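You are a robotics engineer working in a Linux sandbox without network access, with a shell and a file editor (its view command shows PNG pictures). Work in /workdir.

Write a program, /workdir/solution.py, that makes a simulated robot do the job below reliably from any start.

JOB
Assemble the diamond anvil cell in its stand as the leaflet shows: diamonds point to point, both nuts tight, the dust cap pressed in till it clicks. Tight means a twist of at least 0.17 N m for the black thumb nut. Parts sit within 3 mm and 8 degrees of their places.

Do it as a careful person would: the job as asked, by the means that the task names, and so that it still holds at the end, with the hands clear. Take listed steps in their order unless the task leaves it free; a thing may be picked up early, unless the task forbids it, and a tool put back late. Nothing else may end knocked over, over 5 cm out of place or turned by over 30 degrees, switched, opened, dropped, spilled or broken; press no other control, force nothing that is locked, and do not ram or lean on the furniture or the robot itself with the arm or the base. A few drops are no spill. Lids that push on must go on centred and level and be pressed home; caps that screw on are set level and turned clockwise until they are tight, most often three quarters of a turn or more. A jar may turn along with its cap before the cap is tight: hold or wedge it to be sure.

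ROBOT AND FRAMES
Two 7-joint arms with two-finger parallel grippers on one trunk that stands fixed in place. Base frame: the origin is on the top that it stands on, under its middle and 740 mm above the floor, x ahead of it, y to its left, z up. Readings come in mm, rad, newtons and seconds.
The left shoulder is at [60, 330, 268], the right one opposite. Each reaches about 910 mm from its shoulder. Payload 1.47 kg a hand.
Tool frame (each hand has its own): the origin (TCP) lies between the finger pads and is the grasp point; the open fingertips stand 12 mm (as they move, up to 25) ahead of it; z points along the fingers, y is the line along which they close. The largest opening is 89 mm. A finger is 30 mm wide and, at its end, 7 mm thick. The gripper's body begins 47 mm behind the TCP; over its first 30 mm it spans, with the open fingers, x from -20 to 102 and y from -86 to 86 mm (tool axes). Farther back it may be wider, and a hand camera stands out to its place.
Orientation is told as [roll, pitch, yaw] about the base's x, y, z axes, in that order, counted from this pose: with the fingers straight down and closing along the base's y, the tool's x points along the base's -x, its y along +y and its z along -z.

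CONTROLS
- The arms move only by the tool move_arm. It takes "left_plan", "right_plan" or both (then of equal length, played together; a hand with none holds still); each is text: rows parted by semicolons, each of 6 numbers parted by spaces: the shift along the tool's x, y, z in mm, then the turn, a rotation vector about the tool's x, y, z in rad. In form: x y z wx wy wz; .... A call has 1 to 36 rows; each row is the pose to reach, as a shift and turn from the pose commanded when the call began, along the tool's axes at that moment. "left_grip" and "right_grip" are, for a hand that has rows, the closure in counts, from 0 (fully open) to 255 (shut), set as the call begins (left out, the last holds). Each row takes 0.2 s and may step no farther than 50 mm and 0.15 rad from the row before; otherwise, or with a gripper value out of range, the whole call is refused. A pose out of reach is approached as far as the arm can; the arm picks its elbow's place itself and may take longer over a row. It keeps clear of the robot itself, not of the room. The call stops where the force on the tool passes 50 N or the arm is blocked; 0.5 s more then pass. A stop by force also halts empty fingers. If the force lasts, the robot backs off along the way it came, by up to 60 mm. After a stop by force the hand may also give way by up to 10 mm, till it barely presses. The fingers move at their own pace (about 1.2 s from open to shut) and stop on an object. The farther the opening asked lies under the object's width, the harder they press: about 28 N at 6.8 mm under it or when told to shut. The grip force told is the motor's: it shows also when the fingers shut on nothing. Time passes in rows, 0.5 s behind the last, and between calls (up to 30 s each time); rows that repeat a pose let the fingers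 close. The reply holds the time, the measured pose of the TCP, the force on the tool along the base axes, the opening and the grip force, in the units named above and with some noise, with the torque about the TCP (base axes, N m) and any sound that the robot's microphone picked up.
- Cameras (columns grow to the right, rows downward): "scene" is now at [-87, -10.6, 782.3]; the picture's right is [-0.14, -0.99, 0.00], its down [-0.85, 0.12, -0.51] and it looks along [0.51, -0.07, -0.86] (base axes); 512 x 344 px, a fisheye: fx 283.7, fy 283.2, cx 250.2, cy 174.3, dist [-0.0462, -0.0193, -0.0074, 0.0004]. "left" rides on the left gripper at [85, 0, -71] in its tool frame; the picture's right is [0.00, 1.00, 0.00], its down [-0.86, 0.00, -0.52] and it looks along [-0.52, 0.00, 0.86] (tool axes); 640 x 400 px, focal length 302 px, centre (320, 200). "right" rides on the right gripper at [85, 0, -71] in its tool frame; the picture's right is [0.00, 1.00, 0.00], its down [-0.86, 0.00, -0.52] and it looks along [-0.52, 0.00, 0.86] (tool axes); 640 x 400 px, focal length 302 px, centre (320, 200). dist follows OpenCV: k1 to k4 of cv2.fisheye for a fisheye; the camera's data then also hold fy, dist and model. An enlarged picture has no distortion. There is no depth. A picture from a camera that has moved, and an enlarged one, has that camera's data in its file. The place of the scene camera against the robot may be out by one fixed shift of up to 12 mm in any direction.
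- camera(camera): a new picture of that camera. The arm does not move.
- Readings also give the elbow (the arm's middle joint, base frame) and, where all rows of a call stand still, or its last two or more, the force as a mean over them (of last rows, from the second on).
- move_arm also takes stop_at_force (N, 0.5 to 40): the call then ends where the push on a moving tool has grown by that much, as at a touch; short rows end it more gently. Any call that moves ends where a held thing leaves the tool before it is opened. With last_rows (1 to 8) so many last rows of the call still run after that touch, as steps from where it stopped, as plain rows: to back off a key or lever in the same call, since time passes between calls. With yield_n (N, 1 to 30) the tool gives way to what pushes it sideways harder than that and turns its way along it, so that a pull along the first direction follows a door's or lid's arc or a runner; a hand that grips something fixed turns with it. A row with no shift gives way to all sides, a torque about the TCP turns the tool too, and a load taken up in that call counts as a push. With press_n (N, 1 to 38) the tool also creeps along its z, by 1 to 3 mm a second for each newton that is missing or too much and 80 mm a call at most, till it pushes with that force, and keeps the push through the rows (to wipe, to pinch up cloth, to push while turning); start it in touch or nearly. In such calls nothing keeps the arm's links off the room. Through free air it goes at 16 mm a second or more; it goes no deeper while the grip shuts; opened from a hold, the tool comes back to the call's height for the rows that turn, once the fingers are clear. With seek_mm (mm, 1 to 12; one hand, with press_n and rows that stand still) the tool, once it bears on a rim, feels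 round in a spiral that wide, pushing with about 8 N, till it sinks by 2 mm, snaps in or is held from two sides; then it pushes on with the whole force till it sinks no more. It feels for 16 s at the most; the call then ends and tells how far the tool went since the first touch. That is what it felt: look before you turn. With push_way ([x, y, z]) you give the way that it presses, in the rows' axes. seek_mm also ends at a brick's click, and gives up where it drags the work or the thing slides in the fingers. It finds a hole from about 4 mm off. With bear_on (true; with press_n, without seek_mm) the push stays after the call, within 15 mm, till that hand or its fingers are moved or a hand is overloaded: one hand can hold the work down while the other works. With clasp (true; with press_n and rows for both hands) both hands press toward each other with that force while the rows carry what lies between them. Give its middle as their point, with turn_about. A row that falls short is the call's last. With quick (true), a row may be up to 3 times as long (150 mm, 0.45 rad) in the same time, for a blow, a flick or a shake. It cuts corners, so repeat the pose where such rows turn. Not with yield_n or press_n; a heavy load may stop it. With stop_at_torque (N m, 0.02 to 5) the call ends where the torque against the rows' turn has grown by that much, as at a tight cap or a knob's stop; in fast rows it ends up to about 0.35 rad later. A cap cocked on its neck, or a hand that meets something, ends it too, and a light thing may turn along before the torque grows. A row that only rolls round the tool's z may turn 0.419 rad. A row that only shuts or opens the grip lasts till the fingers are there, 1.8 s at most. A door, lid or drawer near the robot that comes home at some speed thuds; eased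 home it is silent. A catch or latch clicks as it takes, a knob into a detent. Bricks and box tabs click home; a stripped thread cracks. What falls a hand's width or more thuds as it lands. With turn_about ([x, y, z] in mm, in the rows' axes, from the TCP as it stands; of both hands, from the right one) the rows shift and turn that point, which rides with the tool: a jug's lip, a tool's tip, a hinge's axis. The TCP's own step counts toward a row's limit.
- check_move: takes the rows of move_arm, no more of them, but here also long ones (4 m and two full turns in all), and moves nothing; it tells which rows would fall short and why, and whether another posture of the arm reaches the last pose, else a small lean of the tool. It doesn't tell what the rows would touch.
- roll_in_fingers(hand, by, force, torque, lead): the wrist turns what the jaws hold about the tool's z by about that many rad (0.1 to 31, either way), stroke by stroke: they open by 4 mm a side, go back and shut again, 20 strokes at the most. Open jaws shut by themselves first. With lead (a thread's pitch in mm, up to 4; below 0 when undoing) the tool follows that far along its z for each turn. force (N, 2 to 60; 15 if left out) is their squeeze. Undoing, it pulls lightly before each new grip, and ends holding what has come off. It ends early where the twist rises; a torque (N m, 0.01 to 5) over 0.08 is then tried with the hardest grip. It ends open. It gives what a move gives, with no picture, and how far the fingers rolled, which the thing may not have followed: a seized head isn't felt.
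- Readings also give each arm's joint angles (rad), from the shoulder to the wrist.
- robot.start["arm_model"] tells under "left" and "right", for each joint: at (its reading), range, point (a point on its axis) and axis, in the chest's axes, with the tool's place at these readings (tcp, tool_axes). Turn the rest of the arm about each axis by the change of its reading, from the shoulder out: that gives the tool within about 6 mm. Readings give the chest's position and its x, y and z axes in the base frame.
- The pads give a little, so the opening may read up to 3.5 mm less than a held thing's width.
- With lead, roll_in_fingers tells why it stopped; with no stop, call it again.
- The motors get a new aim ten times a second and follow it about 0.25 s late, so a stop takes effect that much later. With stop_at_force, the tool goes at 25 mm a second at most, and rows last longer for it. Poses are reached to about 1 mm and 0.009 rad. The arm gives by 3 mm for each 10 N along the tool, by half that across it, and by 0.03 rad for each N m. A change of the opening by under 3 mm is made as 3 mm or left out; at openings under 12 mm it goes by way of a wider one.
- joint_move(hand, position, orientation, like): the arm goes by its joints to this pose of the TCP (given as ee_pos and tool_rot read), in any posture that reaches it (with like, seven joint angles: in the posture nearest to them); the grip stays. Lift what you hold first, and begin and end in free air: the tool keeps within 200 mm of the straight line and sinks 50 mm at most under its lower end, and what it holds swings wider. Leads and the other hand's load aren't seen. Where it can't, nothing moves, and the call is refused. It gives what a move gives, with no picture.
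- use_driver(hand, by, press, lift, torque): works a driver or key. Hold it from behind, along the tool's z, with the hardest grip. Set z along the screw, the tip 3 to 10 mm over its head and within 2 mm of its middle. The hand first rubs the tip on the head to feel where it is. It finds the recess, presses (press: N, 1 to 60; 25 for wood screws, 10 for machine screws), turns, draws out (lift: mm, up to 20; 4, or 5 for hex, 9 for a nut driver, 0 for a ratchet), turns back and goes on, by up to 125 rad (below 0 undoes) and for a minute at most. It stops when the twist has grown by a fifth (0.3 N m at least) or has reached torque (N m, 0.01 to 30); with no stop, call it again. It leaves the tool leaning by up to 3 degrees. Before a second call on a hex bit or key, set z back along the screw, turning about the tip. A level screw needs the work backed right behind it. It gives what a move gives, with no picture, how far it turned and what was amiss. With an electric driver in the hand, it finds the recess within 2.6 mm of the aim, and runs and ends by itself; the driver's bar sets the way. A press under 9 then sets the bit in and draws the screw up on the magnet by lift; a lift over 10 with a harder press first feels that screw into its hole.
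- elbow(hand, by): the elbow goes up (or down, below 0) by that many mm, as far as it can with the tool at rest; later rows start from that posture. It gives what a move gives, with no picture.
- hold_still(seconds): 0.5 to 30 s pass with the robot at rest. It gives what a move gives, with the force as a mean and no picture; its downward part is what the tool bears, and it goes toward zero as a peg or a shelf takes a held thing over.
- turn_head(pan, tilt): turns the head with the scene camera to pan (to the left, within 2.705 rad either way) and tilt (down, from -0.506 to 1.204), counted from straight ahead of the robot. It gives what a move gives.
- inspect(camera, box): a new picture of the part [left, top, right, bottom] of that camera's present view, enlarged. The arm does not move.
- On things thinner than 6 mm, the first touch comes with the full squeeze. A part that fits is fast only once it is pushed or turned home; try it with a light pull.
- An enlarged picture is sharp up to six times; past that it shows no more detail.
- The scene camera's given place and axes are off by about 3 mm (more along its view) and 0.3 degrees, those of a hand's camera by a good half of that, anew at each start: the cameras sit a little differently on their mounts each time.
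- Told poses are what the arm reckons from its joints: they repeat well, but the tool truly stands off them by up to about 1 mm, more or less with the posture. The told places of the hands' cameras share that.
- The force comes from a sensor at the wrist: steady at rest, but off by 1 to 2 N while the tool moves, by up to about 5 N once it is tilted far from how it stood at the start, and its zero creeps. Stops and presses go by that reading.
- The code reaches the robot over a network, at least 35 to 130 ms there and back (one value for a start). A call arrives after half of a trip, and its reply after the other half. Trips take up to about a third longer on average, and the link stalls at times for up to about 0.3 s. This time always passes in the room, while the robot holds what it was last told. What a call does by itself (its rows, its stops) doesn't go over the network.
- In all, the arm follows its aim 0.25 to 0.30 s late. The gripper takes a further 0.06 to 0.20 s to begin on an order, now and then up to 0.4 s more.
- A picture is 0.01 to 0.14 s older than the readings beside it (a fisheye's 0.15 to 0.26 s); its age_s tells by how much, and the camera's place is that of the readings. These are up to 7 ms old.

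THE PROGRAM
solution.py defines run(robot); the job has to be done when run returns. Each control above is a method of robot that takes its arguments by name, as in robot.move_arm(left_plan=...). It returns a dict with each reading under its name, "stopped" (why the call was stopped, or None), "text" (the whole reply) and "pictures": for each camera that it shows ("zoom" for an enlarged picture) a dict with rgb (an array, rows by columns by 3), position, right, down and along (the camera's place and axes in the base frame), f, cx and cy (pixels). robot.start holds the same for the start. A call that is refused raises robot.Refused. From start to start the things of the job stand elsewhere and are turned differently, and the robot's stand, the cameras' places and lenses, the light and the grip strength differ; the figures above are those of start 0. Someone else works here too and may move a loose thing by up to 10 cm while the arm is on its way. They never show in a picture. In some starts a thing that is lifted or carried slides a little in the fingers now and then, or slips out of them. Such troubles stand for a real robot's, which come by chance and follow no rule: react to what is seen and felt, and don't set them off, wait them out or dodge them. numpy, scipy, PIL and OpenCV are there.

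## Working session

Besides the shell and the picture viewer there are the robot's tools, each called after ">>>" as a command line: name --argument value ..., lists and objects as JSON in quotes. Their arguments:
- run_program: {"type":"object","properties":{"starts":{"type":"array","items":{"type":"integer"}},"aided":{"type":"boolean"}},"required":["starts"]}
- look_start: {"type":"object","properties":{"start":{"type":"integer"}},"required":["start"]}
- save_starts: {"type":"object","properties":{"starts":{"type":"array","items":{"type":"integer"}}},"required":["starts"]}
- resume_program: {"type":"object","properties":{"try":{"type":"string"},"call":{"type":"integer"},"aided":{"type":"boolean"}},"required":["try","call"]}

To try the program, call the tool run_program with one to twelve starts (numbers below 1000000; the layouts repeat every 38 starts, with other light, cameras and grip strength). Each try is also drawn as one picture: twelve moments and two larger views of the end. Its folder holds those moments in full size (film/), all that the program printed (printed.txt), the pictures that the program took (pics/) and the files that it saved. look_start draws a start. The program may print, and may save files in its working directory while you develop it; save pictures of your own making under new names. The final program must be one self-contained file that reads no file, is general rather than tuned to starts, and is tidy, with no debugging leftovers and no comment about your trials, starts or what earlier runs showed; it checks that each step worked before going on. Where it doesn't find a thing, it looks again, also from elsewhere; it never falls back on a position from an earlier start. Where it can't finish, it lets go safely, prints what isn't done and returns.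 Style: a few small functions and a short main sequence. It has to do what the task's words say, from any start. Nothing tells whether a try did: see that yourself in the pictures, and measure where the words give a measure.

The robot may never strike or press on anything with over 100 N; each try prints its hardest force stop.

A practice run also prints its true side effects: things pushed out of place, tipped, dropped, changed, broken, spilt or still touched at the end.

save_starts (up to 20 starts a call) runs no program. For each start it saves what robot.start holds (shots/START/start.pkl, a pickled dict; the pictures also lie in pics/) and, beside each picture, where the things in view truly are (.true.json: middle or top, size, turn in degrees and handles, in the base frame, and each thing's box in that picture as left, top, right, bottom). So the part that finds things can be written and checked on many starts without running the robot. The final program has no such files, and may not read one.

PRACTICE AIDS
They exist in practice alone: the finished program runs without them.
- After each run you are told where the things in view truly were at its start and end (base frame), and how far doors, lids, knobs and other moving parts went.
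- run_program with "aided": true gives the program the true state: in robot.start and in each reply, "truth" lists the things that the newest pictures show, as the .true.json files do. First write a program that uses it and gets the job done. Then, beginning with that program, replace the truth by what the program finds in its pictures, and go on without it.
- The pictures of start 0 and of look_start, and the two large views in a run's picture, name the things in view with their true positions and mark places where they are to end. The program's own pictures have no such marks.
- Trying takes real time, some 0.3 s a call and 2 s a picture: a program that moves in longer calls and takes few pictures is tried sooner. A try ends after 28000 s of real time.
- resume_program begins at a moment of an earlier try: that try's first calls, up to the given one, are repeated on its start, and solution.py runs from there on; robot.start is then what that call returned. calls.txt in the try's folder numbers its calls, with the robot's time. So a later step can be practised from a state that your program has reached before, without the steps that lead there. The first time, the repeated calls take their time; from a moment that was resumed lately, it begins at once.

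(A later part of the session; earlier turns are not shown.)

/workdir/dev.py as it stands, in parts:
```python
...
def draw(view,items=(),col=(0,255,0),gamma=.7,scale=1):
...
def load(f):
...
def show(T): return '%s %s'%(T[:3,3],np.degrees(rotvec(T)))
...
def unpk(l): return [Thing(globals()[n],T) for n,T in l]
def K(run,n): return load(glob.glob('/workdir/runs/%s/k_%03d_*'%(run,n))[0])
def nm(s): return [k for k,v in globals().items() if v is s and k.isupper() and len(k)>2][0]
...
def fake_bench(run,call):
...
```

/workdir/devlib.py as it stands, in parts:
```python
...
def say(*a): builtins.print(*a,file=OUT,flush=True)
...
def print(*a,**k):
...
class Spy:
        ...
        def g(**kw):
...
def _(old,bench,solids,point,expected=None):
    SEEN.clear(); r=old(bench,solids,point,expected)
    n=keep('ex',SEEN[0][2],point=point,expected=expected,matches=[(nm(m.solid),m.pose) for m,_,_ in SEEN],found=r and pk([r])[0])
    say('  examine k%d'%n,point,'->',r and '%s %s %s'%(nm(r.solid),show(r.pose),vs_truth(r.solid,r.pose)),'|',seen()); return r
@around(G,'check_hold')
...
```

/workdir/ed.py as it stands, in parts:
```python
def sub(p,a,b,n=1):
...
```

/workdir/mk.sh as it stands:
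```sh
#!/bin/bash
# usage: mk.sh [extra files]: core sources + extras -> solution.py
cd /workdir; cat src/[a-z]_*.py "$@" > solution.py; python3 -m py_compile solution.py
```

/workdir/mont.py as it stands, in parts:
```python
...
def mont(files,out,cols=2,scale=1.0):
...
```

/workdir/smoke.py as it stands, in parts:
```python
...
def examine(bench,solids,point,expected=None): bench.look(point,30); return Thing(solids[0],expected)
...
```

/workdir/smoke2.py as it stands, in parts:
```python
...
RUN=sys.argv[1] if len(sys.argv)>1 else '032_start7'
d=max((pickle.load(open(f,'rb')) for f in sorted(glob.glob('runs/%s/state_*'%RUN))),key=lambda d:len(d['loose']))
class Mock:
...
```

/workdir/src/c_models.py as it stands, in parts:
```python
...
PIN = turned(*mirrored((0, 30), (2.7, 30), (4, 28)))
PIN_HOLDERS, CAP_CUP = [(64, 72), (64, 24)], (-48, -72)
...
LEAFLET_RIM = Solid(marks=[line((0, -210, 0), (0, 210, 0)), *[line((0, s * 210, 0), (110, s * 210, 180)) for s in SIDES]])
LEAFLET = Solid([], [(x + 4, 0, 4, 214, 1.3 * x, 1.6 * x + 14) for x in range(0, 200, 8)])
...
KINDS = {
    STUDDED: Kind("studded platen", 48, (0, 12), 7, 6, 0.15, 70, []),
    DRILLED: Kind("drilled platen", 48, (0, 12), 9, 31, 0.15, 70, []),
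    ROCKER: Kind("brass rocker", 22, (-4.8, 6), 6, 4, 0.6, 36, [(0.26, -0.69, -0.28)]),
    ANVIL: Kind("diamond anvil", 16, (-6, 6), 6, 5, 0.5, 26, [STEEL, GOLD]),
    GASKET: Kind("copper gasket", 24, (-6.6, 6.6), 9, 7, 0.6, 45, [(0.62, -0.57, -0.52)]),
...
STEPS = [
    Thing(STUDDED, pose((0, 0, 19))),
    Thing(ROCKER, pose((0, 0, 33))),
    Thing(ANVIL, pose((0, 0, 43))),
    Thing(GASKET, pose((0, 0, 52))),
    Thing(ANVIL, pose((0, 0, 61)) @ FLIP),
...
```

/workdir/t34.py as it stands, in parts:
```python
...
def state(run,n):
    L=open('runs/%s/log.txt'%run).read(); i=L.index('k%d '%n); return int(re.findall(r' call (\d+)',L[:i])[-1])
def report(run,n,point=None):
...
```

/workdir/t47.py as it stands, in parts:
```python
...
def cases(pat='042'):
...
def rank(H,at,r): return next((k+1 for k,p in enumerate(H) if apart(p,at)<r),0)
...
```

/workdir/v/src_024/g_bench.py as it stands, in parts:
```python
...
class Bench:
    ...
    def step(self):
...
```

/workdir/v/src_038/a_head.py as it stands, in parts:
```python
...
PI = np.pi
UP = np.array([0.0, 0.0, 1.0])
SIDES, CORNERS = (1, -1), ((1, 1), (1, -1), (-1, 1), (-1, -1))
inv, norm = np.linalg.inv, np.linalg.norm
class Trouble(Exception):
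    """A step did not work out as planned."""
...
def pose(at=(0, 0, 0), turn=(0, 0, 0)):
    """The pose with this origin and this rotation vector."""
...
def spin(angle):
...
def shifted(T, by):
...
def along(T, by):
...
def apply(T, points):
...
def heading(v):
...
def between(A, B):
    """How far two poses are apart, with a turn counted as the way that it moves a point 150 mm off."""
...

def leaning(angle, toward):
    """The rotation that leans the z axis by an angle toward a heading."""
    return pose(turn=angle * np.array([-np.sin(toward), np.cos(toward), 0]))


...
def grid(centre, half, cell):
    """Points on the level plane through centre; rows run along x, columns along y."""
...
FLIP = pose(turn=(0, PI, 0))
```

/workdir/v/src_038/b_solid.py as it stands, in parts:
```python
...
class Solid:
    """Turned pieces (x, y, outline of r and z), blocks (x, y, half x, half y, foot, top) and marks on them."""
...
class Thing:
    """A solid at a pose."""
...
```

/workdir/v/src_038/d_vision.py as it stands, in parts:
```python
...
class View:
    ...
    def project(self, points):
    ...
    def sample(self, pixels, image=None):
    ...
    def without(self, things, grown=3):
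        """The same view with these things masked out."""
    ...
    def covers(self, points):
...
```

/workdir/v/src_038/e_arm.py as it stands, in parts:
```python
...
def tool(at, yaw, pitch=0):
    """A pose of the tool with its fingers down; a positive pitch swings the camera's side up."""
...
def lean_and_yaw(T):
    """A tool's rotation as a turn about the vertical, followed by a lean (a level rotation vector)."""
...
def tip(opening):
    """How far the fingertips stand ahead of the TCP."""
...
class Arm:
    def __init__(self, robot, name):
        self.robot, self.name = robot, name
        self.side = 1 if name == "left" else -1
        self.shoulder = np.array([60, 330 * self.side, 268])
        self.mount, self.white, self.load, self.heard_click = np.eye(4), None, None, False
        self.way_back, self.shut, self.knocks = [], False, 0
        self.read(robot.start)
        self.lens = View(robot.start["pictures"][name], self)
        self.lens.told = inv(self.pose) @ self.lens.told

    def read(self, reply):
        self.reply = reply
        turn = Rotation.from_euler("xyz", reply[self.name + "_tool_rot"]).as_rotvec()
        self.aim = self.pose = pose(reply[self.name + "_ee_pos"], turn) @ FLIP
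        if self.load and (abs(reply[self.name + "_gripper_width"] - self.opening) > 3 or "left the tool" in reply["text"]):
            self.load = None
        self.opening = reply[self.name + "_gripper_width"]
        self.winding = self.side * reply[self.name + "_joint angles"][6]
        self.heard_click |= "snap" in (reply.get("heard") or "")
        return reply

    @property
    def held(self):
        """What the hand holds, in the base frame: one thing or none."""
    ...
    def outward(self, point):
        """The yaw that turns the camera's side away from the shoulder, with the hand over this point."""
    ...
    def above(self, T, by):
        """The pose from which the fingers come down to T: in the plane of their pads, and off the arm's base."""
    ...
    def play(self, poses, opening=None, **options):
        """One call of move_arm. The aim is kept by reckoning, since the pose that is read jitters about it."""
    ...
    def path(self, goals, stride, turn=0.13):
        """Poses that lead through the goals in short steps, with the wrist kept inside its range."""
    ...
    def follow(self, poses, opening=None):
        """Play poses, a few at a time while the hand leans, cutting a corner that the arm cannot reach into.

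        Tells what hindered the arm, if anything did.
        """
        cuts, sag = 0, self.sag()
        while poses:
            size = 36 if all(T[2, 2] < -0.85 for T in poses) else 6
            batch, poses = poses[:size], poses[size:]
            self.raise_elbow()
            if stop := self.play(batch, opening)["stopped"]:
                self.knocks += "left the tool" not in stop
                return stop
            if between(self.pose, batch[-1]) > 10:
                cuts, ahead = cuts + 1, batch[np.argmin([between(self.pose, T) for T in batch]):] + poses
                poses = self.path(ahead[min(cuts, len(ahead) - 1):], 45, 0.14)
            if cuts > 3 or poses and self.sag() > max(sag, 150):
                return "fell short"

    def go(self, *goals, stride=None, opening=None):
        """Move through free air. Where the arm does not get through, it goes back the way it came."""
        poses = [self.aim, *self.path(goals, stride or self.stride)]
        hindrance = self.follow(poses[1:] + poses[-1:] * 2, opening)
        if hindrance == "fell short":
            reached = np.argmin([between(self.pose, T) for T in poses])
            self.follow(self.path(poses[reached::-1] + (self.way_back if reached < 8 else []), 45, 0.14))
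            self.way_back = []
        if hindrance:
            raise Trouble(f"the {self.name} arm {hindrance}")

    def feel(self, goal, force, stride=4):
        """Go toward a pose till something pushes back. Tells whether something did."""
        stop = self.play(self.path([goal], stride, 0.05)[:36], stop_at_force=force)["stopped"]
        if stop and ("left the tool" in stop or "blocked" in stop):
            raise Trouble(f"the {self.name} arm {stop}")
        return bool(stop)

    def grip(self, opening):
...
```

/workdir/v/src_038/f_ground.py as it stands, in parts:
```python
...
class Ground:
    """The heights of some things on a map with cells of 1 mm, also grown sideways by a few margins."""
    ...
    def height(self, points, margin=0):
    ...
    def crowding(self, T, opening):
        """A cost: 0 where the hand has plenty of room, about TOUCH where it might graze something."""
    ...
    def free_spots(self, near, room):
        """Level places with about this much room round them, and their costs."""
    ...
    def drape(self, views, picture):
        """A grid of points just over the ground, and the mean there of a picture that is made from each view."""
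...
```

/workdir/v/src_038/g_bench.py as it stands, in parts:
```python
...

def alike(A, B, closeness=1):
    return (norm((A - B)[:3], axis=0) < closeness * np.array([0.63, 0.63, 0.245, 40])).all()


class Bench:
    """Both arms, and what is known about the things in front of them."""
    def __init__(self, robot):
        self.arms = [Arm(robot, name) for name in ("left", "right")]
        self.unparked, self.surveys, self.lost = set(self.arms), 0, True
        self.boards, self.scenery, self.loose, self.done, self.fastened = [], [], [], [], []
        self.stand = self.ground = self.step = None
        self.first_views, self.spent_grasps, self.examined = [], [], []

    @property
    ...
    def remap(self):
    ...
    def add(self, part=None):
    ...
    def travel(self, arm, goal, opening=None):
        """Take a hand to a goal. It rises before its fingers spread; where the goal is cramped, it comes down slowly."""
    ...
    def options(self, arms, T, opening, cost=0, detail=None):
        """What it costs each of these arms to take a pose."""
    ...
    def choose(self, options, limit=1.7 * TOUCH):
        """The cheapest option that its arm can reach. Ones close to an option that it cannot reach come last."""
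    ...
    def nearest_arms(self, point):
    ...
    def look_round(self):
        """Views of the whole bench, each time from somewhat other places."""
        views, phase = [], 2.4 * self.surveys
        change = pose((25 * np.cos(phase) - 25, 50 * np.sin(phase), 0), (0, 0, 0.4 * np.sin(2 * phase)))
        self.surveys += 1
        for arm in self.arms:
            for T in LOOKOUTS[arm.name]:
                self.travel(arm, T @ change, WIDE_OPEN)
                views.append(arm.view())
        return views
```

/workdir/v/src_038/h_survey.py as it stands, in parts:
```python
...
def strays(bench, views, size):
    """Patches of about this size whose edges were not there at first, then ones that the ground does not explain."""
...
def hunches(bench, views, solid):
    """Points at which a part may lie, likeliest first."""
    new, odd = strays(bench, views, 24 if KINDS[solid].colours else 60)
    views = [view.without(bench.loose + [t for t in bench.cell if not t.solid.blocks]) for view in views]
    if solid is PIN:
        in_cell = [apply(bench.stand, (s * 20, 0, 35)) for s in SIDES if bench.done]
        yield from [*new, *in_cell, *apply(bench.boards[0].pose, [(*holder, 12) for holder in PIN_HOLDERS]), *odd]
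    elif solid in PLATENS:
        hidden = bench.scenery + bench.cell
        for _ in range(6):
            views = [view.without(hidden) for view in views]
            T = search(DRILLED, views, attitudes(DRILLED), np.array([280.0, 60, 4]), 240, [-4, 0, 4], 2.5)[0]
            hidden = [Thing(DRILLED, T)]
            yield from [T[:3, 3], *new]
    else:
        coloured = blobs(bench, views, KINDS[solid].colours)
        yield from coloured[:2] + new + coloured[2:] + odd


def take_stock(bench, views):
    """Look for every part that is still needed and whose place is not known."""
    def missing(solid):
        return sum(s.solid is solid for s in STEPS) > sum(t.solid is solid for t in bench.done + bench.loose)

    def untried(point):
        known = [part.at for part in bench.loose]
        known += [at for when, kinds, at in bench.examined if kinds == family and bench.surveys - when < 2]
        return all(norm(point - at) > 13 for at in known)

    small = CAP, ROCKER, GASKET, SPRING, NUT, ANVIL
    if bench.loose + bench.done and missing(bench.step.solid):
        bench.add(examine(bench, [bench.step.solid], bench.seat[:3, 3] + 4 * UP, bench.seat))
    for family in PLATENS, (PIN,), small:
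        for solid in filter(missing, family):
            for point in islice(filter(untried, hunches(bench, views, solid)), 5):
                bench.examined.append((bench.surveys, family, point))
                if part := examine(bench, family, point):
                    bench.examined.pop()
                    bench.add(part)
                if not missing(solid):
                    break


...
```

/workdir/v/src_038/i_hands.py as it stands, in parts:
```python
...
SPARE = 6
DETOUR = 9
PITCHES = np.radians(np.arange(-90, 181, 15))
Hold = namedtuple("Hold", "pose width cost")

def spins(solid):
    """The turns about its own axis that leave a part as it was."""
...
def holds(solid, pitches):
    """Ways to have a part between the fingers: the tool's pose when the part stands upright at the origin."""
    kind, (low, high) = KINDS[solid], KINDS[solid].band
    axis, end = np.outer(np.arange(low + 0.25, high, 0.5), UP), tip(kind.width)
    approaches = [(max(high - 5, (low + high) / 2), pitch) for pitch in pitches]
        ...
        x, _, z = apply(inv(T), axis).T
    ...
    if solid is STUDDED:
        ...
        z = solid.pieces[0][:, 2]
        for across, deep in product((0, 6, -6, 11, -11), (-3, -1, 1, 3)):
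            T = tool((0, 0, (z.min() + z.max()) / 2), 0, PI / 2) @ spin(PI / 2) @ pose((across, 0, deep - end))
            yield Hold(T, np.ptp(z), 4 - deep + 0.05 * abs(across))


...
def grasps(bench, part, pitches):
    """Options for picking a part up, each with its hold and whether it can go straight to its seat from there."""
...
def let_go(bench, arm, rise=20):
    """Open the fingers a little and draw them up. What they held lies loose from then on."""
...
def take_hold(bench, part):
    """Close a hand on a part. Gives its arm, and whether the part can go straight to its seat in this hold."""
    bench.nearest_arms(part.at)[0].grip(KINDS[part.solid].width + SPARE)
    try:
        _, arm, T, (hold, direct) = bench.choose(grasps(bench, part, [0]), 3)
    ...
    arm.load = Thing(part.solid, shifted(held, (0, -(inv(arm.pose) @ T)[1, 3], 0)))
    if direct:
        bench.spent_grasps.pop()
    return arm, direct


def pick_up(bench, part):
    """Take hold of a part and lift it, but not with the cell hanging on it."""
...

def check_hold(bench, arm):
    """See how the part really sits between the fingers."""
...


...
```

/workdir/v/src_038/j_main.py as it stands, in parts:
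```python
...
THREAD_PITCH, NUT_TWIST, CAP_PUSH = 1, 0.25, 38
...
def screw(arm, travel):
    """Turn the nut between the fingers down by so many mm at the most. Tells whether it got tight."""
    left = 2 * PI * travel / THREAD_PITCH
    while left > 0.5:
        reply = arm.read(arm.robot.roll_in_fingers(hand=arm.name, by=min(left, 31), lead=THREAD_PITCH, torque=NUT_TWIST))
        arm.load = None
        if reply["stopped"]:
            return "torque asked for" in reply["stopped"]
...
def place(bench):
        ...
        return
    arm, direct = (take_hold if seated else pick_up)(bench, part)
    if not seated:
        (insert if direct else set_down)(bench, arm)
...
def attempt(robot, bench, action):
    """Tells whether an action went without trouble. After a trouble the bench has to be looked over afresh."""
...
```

```bash
cd /workdir && export OMP_NUM_THREADS=1 OPENBLAS_NUM_THREADS=1; cp -r src v/src_042; cat ed.py; python3 - <<'E'
from ed import sub
sub('f','''    def drape(self, views, picture):
        """A grid of points just over the ground, and the mean there of a picture that is made from each view."""
        points = grid((280, -110, 0), 420, 2)
        points[..., 2] = ndimage.grey_opening(self.height(points), 11) + 7
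        total = sum(view.covers(points) * view.sample(view.project(points), np.float32(picture(view))) for view in views)
        mean = total / (sum(view.covers(points) for view in views) + 1) / (1 + ((points[..., 0] - 280) / 280) ** 6)
        return points, ndimage.gaussian_filter(mean, 2)
''','''    def drape(self, views, picture, rises=(0,)):
        """A grid of points just over the ground, and the mean there of a picture that is made from each view."""
        points, total, count = grid((280, -110, 0), 420, 2)[80:], 0, len(rises)
        points[..., 2] = ndimage.grey_opening(self.height(points), 11) + 7
        for view, layer in product(views, [points + rise * UP for rise in rises]):
            total += view.covers(layer) * view.sample(view.project(layer), np.float32(picture(view)))
            count += view.covers(layer)
        return points, ndimage.gaussian_filter(total / count / (1 + ((points[..., 0] - 280) / 280) ** 6), 2)
''')
sub('h','def strays(bench, views, size):','def strays(bench, views, size, rises=(0,)):')
sub('h','for view in seen], texture)','for view in seen], texture, rises)')
E
cat > t48.py <<'E'
from t47 import *
C=[c for c in cases() if c[3]=='PIN' and c[5]<20]+[('042_start122',469,50,'PIN',np.array([271,-57,61]),0)]
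for run,call,n,name,at,t in C:
    b=fake_bench(run,call); b.first_views=K(run,1)['views']; res=[]
    for k in n,n+1:
        d=K(run,k)
        for v,w in zip(b.first_views,d['views']): v.arm=w.arm
        for size,R in (24,(5,20,35,50)),(16,(5,20,35,50)),(16,(10,30,50)):
            new,odd=strays(b,d['views'],size,R)
            res.append((rank(new,at,10),rank(odd,at,10),len(new)))
    print(run[9:],n,name,at,t,res,flush=True)
E
python3 t48.py
```

```text
def sub(p,a,b,n=1):
    p=__import__('glob').glob('/workdir/src/%s_*'%p)[0] if len(p)==1 else p
    s=open(p).read(); assert a in s,(p,a); open(p,'w').write(s.replace(a,b) if n==0 else s.replace(a,b,n))
114 61 PIN [ 393.  -149.    30.7] 0 [(1, 4, 3), (1, 4, 1), (0, 4, 0), (1, 2, 3), (2, 1, 3), (2, 1, 3)]
115 48 PIN [ 331.5 -127.2   30.2] 0 [(0, 0, 2), (0, 0, 0), (0, 0, 0), (0, 0, 2), (0, 0, 2), (0, 0, 2)]
115 58 PIN [ 331.5 -127.2   30.2] 0 [(1, 3, 3), (1, 1, 1), (1, 1, 1), (0, 5, 0), (0, 4, 0), (0, 4, 0)]
115 86 PIN [ 371.1 -150.6   38.1] 0 [(1, 0, 2), (0, 5, 0), (0, 5, 0), (0, 0, 1), (0, 0, 0), (0, 0, 1)]
115 97 PIN [ 371.7 -150.3   37.8] 0 [(1, 0, 2), (1, 6, 1), (0, 5, 0), (0, 0, 2), (0, 0, 0), (0, 0, 0)]
117 52 PIN [349.4 -83.4  30.3] 0 [(1, 0, 3), (1, 2, 1), (1, 2, 1), (1, 0, 3), (1, 3, 3), (1, 3, 2)]
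118 65 PIN [ 328.6 -265.2   38.1] 0 [(0, 0, 1), (0, 0, 0), (0, 0, 0), (0, 0, 3), (0, 0, 0), (0, 0, 0)]
118 80 PIN [ 338.9 -162.3   30.3] 0 [(1, 1, 2), (1, 1, 1), (1, 1, 1), (2, 1, 3), (2, 1, 3), (2, 1, 3)]
122 50 PIN [271 -57  61] 0 [(0, 0, 2), (0, 0, 2), (0, 0, 2), (2, 0, 3), (2, 0, 2), (2, 0, 2)]
```

```bash
cd /workdir && export OMP_NUM_THREADS=1 OPENBLAS_NUM_THREADS=1; grep -A12 "same k48" runs/042_start115/log.txt | cut -c1-150; cat > t49.py <<'E'
from t47 import *
ims=[]
for run,n,at in ('042_start115',48,(331.5,-127.2,30.2)),('042_start122',50,(271,-57,61)):
    d=K(run,n)
    for v in d['views']:
        p=v.project(np.array(at)); im=cv2.getRectSubPix(draw(v),(90,90),tuple(map(float,p))); ims.append(cv2.resize(im,None,fx=3,fy=3,interpolation=cv2.INTER_CUBIC))
mont(ims,'v/a.png',6,1)
E
python3 t49.py
```

```text
same k48
look round k49
  examine k50 [362.4  18.7  56. ] -> None | PIN:18/0.52x PIN:53/0.57x PIN:-15/0.25x
  examine k51 [352  34  24] -> None | PIN:16/0.44x PIN:20/0.43x
  examine k52 [342 -26  24] -> None | PIN:6/0.40x PIN:29/0.52x
      no: right hand would fall short: row 10, 11, 12, 13, 14, 15, 16, 17, 18, 19 (row 10: the arm would meet the robot's body; short by 10.0 mm and 0
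      no: right hand would fall short: row 15, 16, 17, 18, 19, 20, 21 (row 15: the arm would meet the robot's body; short by 14.0 mm and 0.07 rad; ano
      no: right hand would fall short: row 15, 16, 17, 18, 19, 20 (row 15: the arm would meet the robot's body; short by 8.0 mm and 0.035 rad; another
      no: left hand would fall short: row 27, 28, 29, 30, 31, 32 (row 27: the arm would meet the robot's body; short by 29.0 mm and 0.14 rad; another 
      no: left hand would fall short: row 21, 22, 23, 24, 25, 26, 27, 28, 29 (row 21: the arm would meet the robot's body; short by 23.0 mm and 0.087 
    look left cost 15.7 [-118.9   85.5  211.9] lean [-14.7  -8.9] yaw -59  0s
      no: right hand would fall short: row 24, 25, 26, 27, 28, 29, 30, 31, 32, 33 (row 24: the arm would meet the robot's body; short by 10.0 mm and 0
      no: right hand would fall short: row 15, 16, 17, 18 (row 15: the arm would meet the robot's body; short by 14.0 mm and 0.07 rad; another posture
```

View /workdir/v/a.png

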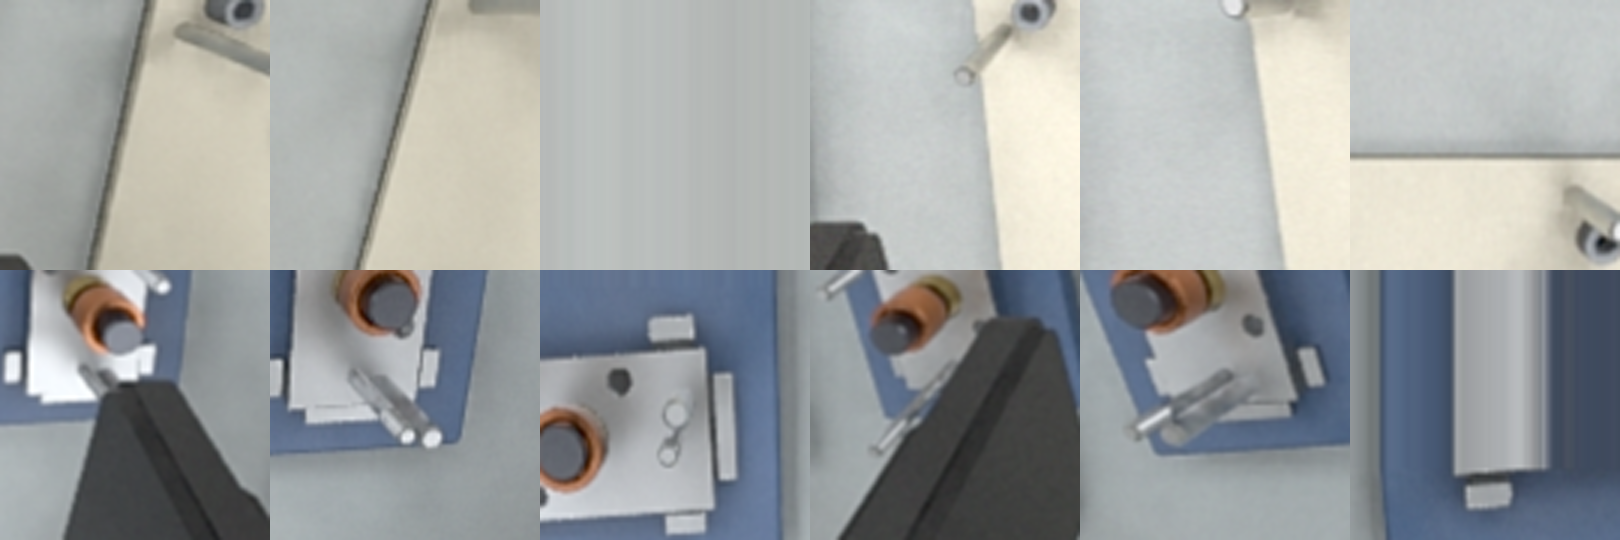

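```bash
cd /workdir && export OMP_NUM_THREADS=1 OPENBLAS_NUM_THREADS=1; python3 - <<'E'
from ed import sub
# slips
sub('e','''    def read(self, reply):
        self.reply = reply
        turn = Rotation.from_euler("xyz", reply[self.name + "_tool_rot"]).as_rotvec()
        self.aim = self.pose = pose(reply[self.name + "_ee_pos"], turn) @ FLIP
        if self.load and (abs(reply[self.name + "_gripper_width"] - self.opening) > 3 or "left the tool" in reply["text"]):
            self.load = None
        self.opening = reply[self.name + "_gripper_width"]
        self.winding = self.side * reply[self.name + "_joint angles"][6]
        self.heard_click |= "snap" in (reply.get("heard") or "")
        return reply
''','''    def read(self, reply):
        opening = reply[self.name + "_gripper_width"]
        slipped = self.load and (abs(opening - self.opening) > 3 or "left the tool" in reply["text"])
        turn = Rotation.from_euler("xyz", reply[self.name + "_tool_rot"]).as_rotvec()
        self.aim = self.pose = pose(reply[self.name + "_ee_pos"], turn) @ FLIP
        self.reply, self.opening = reply, opening
        self.winding = self.side * reply[self.name + "_joint angles"][6]
        self.heard_click |= "snap" in (reply.get("heard") or "")
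        if slipped:
            self.load = None
            raise Trouble("it has slipped from the fingers")
        return reply
''')
sub('e','self.knocks += "left the tool" not in stop','self.knocks += 1')
sub('e','if stop and ("left the tool" in stop or "blocked" in stop):','if stop and "blocked" in stop:')
sub('j','''    left = 2 * PI * travel / THREAD_PITCH
''','''    left, arm.load = 2 * PI * travel / THREAD_PITCH, None
''')
sub('j','''torque=NUT_TWIST))
        arm.load = None
''','''torque=NUT_TWIST))
''')
# stall
sub('e','self.way_back, self.shut, self.knocks = [], False, 0','self.way_back, self.stalls, self.shut, self.knocks = [], [], False, 0')
sub('e','''    def go(self, *goals, stride=None, opening=None):
        """Move through free air. Where the arm does not get through, it goes back the way it came."""
        poses = [self.aim, *self.path(goals, stride or self.stride)]
        hindrance = self.follow(poses[1:] + poses[-1:] * 2, opening)
        if hindrance == "fell short":
            reached = np.argmin([between(self.pose, T) for T in poses])
            self.follow(self.path(poses[reached::-1] + (self.way_back if reached < 8 else []), 45, 0.14))
            self.way_back = []
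''','''    def retreat(self, poses):
        """Go back along these poses. An arm that keeps getting stuck up in the air goes by its joints to where it began."""
        reached = np.argmin([between(self.pose, T) for T in poses])
        self.follow(self.path(poses[reached::-1] + (self.way_back if reached < 8 else []), 45, 0.14))
        self.way_back = []
        if sum(alike(self.pose, T) for T in self.stalls) > 1 and self.pose[2, 3] > 130:
            at, turn, joints = (self.robot.start[self.name + key] for key in ("_ee_pos", "_tool_rot", "_joint angles"))
            self.read(self.robot.joint_move(hand=self.name, position=at, orientation=turn, like=joints))
        self.stalls.append(self.pose)

    def go(self, *goals, stride=None, opening=None):
        """Move through free air. Where the arm does not get through, it goes back the way it came."""
        poses = [self.aim, *self.path(goals, stride or self.stride)]
        hindrance = self.follow(poses[1:] + poses[-1:] * 2, opening)
        if hindrance == "fell short":
            self.retreat(poses)
''')
# end-to-end hold
sub('i','''@ spin(PI / 2) @ pose((across, 0, deep - end))''','''@ spin(PI / 2) @ pose((across, 0, deep - tip(np.ptp(z))))''')
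sub('i','''(-3, -1, 1, 3)):''','''(0, 1.5, 3) if solid is PIN else (-3, -1, 1, 3)):''')
# surveys
sub('g','''"""Views of the whole bench, each time from somewhat other places."""
        views, phase = [], 2.4 * self.surveys
''','''"""Views of the whole bench: by turns from the first places, to see what has changed, and from fresh ones."""
        views, phase = [], 2.4 * self.surveys * (self.surveys % 2)
''')
sub('h','''    views = [view.without(bench.loose + [t for t in bench.cell if not t.solid.blocks]) for view in views]
    if solid is PIN:
        in_cell = [apply(bench.stand, (s * 20, 0, 35)) for s in SIDES if bench.done]
        yield from [*new, *in_cell, *apply(bench.boards[0].pose, [(*holder, 12) for holder in PIN_HOLDERS]), *odd]
''','''    views = [view.without(bench.loose + [t for t in bench.cell if not t.solid.blocks]) for view in views]
    if solid is PIN:
        standing = next(strays(bench, views, 24, (5, 20, 35, 50)))
        in_holders = apply(bench.boards[0].pose, [(*holder, 12) for holder in PIN_HOLDERS])
        in_cell = [apply(bench.stand, (s * 20, 0, 35)) for s in SIDES if bench.done]
        yield from [*new[:1], *standing[:2], *in_holders, *new[1:], *in_cell, *odd]
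''')
sub('h','hunches(bench, views, solid)), 5)','hunches(bench, views, solid)), 7)')
# drag
sub('g','''        self.first_views, self.spent_grasps, self.examined = [], [], []
''','''        self.first_views, self.spent_grasps, self.examined, self.missed_at = [], [], [], np.inf
''')
sub('i','''DETOUR = 9
''','''DETOUR = 9
DRAG = 24
''')
sub('i','''    bench.nearest_arms(part.at)[0].grip(KINDS[part.solid].width + SPARE)
''','''    bench.missed_at = part.at
    bench.nearest_arms(part.at)[0].grip(KINDS[part.solid].width + SPARE)
''')
sub('i','''    if direct:
        bench.spent_grasps.pop()
''','''    bench.missed_at = np.inf
    if direct:
        bench.spent_grasps.pop()
''')
sub('i','''def check_hold(bench, arm):''','''def drags(bench, part):
    """Options for setting the shut fingers on a low part, each with a shift that gives it more room."""
    box, top = part.box(), Ground([part]).height(part.at)
    for turn, side, pitch in product(spins(None) if top < 45 else [], SIDES, (0, 0.2, -0.2)):
        T, shift = along(tool((*part.at[:2], top), heading(turn[:3, 0]), pitch), -tip(0)), side * DRAG * turn[:3, 0]
        hindered = np.mean([bench.ground.height(box + k * shift) > box[:, 2] + 2 for k in (0.25, 0.5, 0.75, 1)])
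        hemmed = np.mean(bench.ground.height(box + shift, 14) > box[:, 2] + 2)
        cost = 200 * hindered + 40 * hemmed + bench.ground.crowding(shifted(T, shift), 0)
        yield from bench.options(bench.nearest_arms(part.at), T, 0, cost, shift)


def drag(bench, part, options):
    """Draw a part toward the open with the fingertips pressed on it. One that rolls goes half as far as they do."""
    bench.missed_at = np.inf
    _, arm, T, shift = bench.choose(options)
    bench.travel(arm, arm.above(T, max(30, part.points()[:, 2].max() + 40 - T[2, 3])), 0)
    arm.feel(shifted(T, -8 * UP), 3)
    stroke = arm.path([shifted(arm.aim, shift)], 2)
    arm.play([arm.aim] * 4 + stroke + stroke[-1:] * 2, press_n=10, push_way=list(-arm.aim[2, :3]))
    arm.go(arm.above(arm.aim, 30), stride=8)
    bench.add(Thing(part.solid, shifted(part.pose, 0.75 * shift)))


def check_hold(bench, arm):''')
sub('j','''    arm, direct = (take_hold if seated else pick_up)(bench, part)
''','''    if not seated and norm(part.at - bench.missed_at) < 8 and (options := list(drags(bench, part))):
        return drag(bench, part, options)
    arm, direct = (take_hold if seated else pick_up)(bench, part)
''')
# alike() moves to the geometry
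a='''def alike(A, B, closeness=1):
    return (norm((A - B)[:3], axis=0) < closeness * np.array([0.63, 0.63, 0.245, 40])).all()


'''
sub('g',a,''); sub('a','def leaning(angle, toward):',a+'def leaning(angle, toward):')
E
cat res2.py; cat > x7.py <<'E'

# experiment: drag every part once, knock over a pin
def run(robot):
    global SPY
    SPY=robot=Spy(robot); b=Bench(robot); b.step=STEPS[0]
    def job(b):
        part=next_part(b); a=part.at; w=list(drags(b,part))
        if not w:
            arm,_=pick_up(b,part); spot=b.ground.free_spots(arm.pose[:3,3],70)[0][1]
            T=tool(spot+68*UP,arm.outward(spot),-.7); b.travel(arm,shifted(T,20*UP)); arm.feel(shifted(T,-20*UP),3); arm.load=None; let_go(b,arm); raise Trouble('toppled')
        drag(b,part,w); s=(b.loose[-1].at-a)/.75; p=b.loose.pop(); b.remap(); p=examine(b,[p.solid],p.at,p.pose)
        say('DRAGGED',nm(part.solid),show(part.pose),'shift',s,'moved',p and p.at-a,p and show(p.pose)); b.add(p)
        if not p: raise Trouble('lost')
    for k in 7,0,1,2,3,8,10,12,5,5,5,5:
        b.step=STEPS[k]
        if b.lost: attempt(robot,b,survey)
        hide=[]
        same=sorted([p for p in b.loose if p.solid is b.step.solid],key=lambda p:abs(p.pose[2,2]))
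        def next_part(b):
            p=same[0]; b.loose.remove(p); b.remap(); p=examine(b,[p.solid],p.at,p.pose)
            if not p: raise Trouble('gone')
            return p
        if same: attempt(robot,b,job)
E
./mk.sh devlib.py x7.py && python3 smoke.py; cat > t50.py <<'E'
from dev import *
import re
for s,k in (123,56),(125,52),(117,74),(118,99),(124,75):
    run='042_start%d'%s; d=K(run,k); L=open('runs/%s/log.txt'%run).read(); call=int(re.findall(r'== step.*?call (\d+)',L[:L.index('examine k%d '%k)])[-1])
    b=fake_bench(run,call); part=unpk([d['found']])[0]; b.loose=[p for p in b.loose if norm(p.at-part.at)>10]; b.remap(); t=time.time()
    o=b.choose(drags(b,part),999); print(s,call,'drag %.1f'%o.cost,o.arm.name,o.pose[:3,3],np.degrees(lean_and_yaw(o.pose)[0]),o.detail,'%.1fs'%(time.time()-t))
    for f in 0,.5,1:
        try: g=b.choose(grasps(b,Thing(part.solid,shifted(part.pose,f*o.detail)),PITCHES),999); print('    ',f,'%.1f'%g.cost,g.detail[0].width)
        except Trouble: print('    ',f,'none')
E
python3 t50.py
```

```text
@around(Bench,'__init__')
def _(old,bench,robot):
    r=robot.camera(camera='left'); r['pictures'].update(robot.camera(camera='right')['pictures']); robot.start={**robot.hold_still(seconds=0.5),'pictures':r['pictures']}
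    old(bench,robot); d=pickle.load(open('/workdir/runs/%s/state_%04d.pkl'%(RUN,CALL),'rb')); un=lambda l:[Thing(G[n],T) for n,T in l]
    bench.boards,bench.scenery,bench.loose,bench.done,bench.stand=un(d['boards']),un(d['scenery']),un(d['loose']),[STEPS[k] for k in d['dones']],d['stand']
    for a,(m,w) in zip(bench.arms,d['arms']): a.mount,a.white=m,w
    for i,w in enumerate(pickle.load(open('/workdir/runs/%s/k_001_over.pkl'%RUN,'rb'))['views']):
        v=View.__new__(View); v.f,v.middle,v.told,v.arm,v.blockers=w['f'],w['middle'],w['told'],bench.arms[i//3],[]
        v.rgb=cv2.imdecode(w['png'],1).astype(np.float32); v.clear=cv2.imdecode(w['clear'],0); bench.first_views.append(v)
    bench.surveys=1; bench.remap()
del JOB[UPTO:]
long lines [] 1557
done 13 3 43s
123 531 drag 9.7 right [311.41   3.56  32.04] [  2.97 -11.07   0.  ] [-23.18  -6.21   0.  ] 0.2s
     0 39.5 8
     0.5 23.1 8
     1 14.2 8
125 435 drag 80.9 right [398.5  -52.01  32.57] [-11.07  -2.97   0.  ] [-6.21 23.18 -0.  ] 0.1s
     0 62.7 8
     0.5 36.5 60.0
     1 35.1 60.0
117 637 drag -0.2 left [276.81  45.11  44.22] [ 8.1 -8.1  0. ] [-16.97 -16.97  -0.  ] 0.2s
     0 37.8 48
     0.5 23.0 48
     1 1.8 48
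118 905 drag 0.6 right [274.51 -21.93  37.34] [-0. -0.  0.] [-16.97  16.97  -0.  ] 0.2s
     0 none
     0.5 36.9 48
     1 3.6 48Traceback (most recent call last):
  File "/workdir/t50.py", line 6, in <module>
    o=b.choose(drags(b,part),999); print(s,call,'drag %.1f'%o.cost,o.arm.name,o.pose[:3,3],np.degrees(lean_and_yaw(o.pose)[0]),o.detail,'%.1fs'%(time.time()-t))
  File "/workdir/src/g_bench.py", line 91, in choose
    raise Trouble("there is no room for the hand")
dev.Trouble: there is no room for the hand
```

```bash
cd /workdir && export OMP_NUM_THREADS=1 OPENBLAS_NUM_THREADS=1; cat > t51.py <<'E'
from dev import *
import re
ims=[]
for s,k in (125,52),(124,75):
    run='042_start%d'%s; d=K(run,k); L=open('runs/%s/log.txt'%run).read(); call=int(re.findall(r'== step.*?call (\d+)',L[:L.index('examine k%d '%k)])[-1])
    b=fake_bench(run,call); part=unpk([d['found']])[0]; lf=[t for t in b.scenery if t.solid is LEAFLET][0]
    print(s,apply(inv(lf.pose),part.at),show(lf.pose))
    ims+=[draw(v,[(LEAFLET_RIM,lf.pose)]) for v in d['views']]
    vs=K(run,1)['views']
    vs[3].arm=d['views'][0].arm; ims.append(draw(vs[3],[(LEAFLET_RIM,lf.pose)]))
mont(ims,'v/a.png',3,1)
for f in sorted(glob.glob('runs/04[12]*')):
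    run=f[5:]; st=pickle.load(open(sorted(glob.glob(f+'/state_*'))[1],'rb')); T=dict(st['scenery']).get('LEAFLET')
    for g in sorted(glob.glob(f+'/k_*')):
        t=[t for t in pickle.load(open(g,'rb'))['truth'] if 'leaflet' in t['name']]
        if t: break
    if t and T is not None: print(run,apply(inv(T),t[0]['centre']),t[0]['size'],{k:v for k,v in t[0].items() if k in('yaw','turn','tilt','turned')},'%.1f'%np.degrees(heading(T[:3,0])))
E
python3 t51.py
```

```text
125 [ -5.95 -53.14   4.09] [412.53  -4.8    0.  ] [-0.    0.   -7.43]
124 [ -4.26 -87.77   4.36] [490.02 -32.64  -0.01] [-0.    0.   -4.35]
041_start54 [ 91.91  -3.06 133.  ] [420.0, 193.0, 265.0] {'yaw': -85.0, 'tilt': 0} 5.8
041_start58 [ 92.82  -3.91 133.01] [420.0, 193.0, 265.0] {'yaw': -90.0, 'tilt': 0} 0.7
041_start61 [ 92.03   4.07 132.99] [420.0, 193.0, 265.0] {'yaw': -85.0, 'tilt': 0} 4.5
041_start63 [ 92.55  -6.29 133.02] [420.0, 193.0, 265.0] {'yaw': -94.0, 'tilt': 0} -3.7
041_start76 [ 95.02  -2.11 133.  ] [420.0, 193.0, 265.0] {'yaw': -90.0, 'tilt': 0} 0.9
041_start77 [ 93.62  -3.35 133.  ] [420.0, 193.0, 265.0] {'yaw': -92.0, 'tilt': 0} -2.4
041_start78 [ 93.54   2.74 133.01] [420.0, 193.0, 265.0] {'yaw': -89.0, 'tilt': 0} 0.8
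041_start81 [ 93.12   5.03 133.01] [420.0, 193.0, 265.0] {'yaw': -92.0, 'tilt': 0} -1.4
041_start83 [ 93.27  -5.36 133.01] [420.0, 193.0, 265.0] {'yaw': -95.0, 'tilt': 0} -5.1
041_start87 [ 93.32  -4.31 133.01] [420.0, 193.0, 265.0] {'yaw': -96.0, 'tilt': 0} -6.1
041_start89 [ 93.32  -3.84 133.01] [420.0, 193.0, 265.0] {'yaw': -98.0, 'tilt': 0} -7.9
041_start94 [ 93.38  -3.32 133.02] [420.0, 193.0, 265.0] {'yaw': -88.0, 'tilt': 0} 2.1
042_start114 [ 92.57  -6.45 133.  ] [420.0, 193.0, 265.0] {'yaw': -90.0, 'tilt': 0} -0.4
042_start115 [ 92.97  -3.51 133.  ] [420.0, 193.0, 265.0] {'yaw': -92.0, 'tilt': 0} -2.0
042_start116 [ 93.44   4.91 133.  ] [420.0, 193.0, 265.0] {'yaw': -89.0, 'tilt': 0} 0.7
042_start117 [ 93.79  -3.65 133.  ] [420.0, 193.0, 265.0] {'yaw': -89.0, 'tilt': 0} 0.9
042_start118 [ 93.03  -5.41 133.01] [420.0, 193.0, 265.0] {'yaw': -91.0, 'tilt': 0} -1.2
042_start119 [ 94.71   4.54 133.02] [420.0, 193.0, 265.0] {'yaw': -92.0, 'tilt': 0} -1.4
042_start120 [ 92.27  -4.96 133.01] [420.0, 193.0, 265.0] {'yaw': -86.0, 'tilt': 0} 4.3
042_start121 [ 93.7    3.66 133.01] [420.0, 193.0, 265.0] {'yaw': -95.0, 'tilt': 0} -5.2
042_start122 [ 94.65   4.44 133.01] [420.0, 193.0, 265.0] {'yaw': -88.0, 'tilt': 0} 2.5
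042_start123 [ 93.63  -5.21 133.01] [420.0, 193.0, 265.0] {'yaw': -95.0, 'tilt': 0} -4.9
042_start124 [ 94.12   1.78 133.01] [420.0, 193.0, 265.0] {'yaw': -94.0, 'tilt': 0} -4.4
042_start125 [ 96.89  -4.71 133.  ] [420.0, 193.0, 265.0] {'yaw': -96.0, 'tilt': 0} -7.4
```

View /workdir/v/a.png

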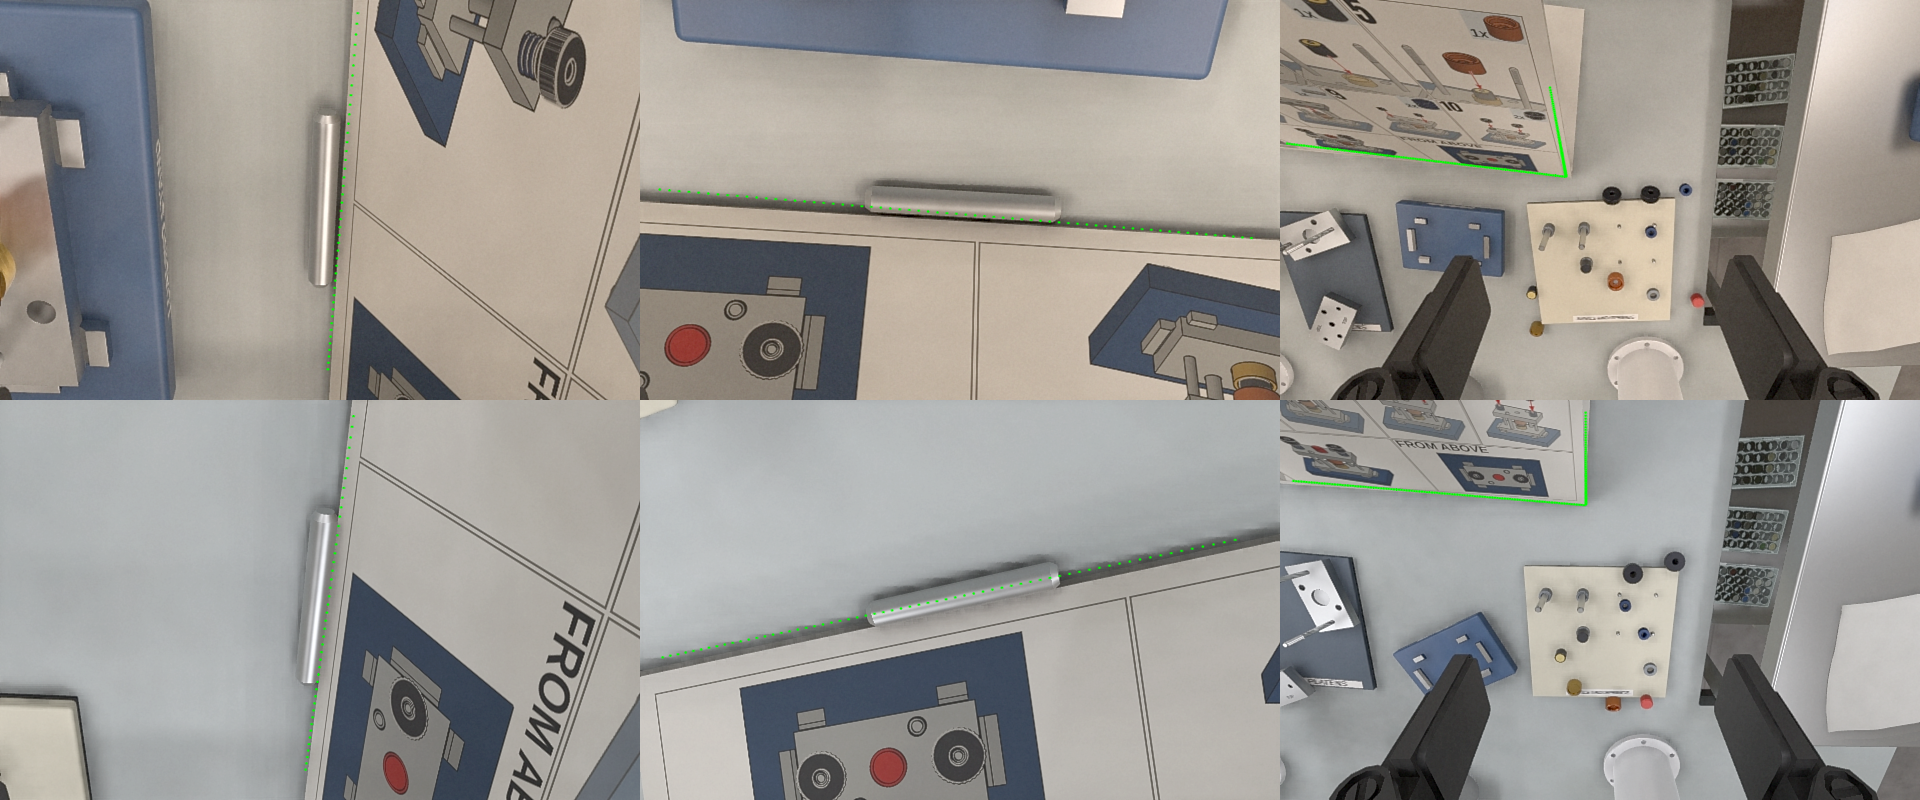

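```bash
cd /workdir && export OMP_NUM_THREADS=1 OPENBLAS_NUM_THREADS=1; python3 - <<'E'
from ed import sub
sub('c','''LEAFLET = Solid([], [(x + 4, 0, 4, 214, 1.3 * x, 1.6 * x + 14) for x in range(0, 200, 8)])''',
'''LEAFLET = Solid([], [(x, 0, half, 214, 1.3 * (x - half), 1.6 * (x + half) + 2)
                     for half, places in ((1, range(1, 16, 2)), (4, range(20, 200, 8))) for x in places])''')
E
sed -i 's/^    o=b.choose(drags(b,part),999)/    o=b.choose(drags(b,part),9999)/' t50.py; python3 t50.py; ./mk.sh devlib.py x7.py
```

```text
123 531 drag 9.7 right [311.41   3.56  32.04] [  2.97 -11.07   0.  ] [-23.18  -6.21   0.  ] 0.2s
     0 39.5 8
     0.5 23.1 8
     1 14.2 8
125 435 drag 34.2 right [396.31 -53.27  32.57] [-8.1 -8.1  0. ] [-16.97  16.97  -0.  ] 0.1s
     0 58.8 60.0
     0.5 35.1 60.0
     1 19.0 8
117 637 drag -0.2 left [276.81  45.11  44.22] [ 8.1 -8.1  0. ] [-16.97 -16.97  -0.  ] 0.2s
     0 37.8 48
     0.5 23.0 48
     1 1.8 48
118 905 drag 0.6 right [274.51 -21.93  37.34] [-0. -0.  0.] [-16.97  16.97  -0.  ] 0.2s
     0 none
     0.5 36.9 48
     1 3.6 48
124 656 drag 33.6 right [ 474.4  -118.57   32.61] [ -2.97 -11.07   0.  ] [-23.18   6.21  -0.  ] 0.1s
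     0 45.0 8
     0.5 29.0 60.0
     1 28.2 8
```

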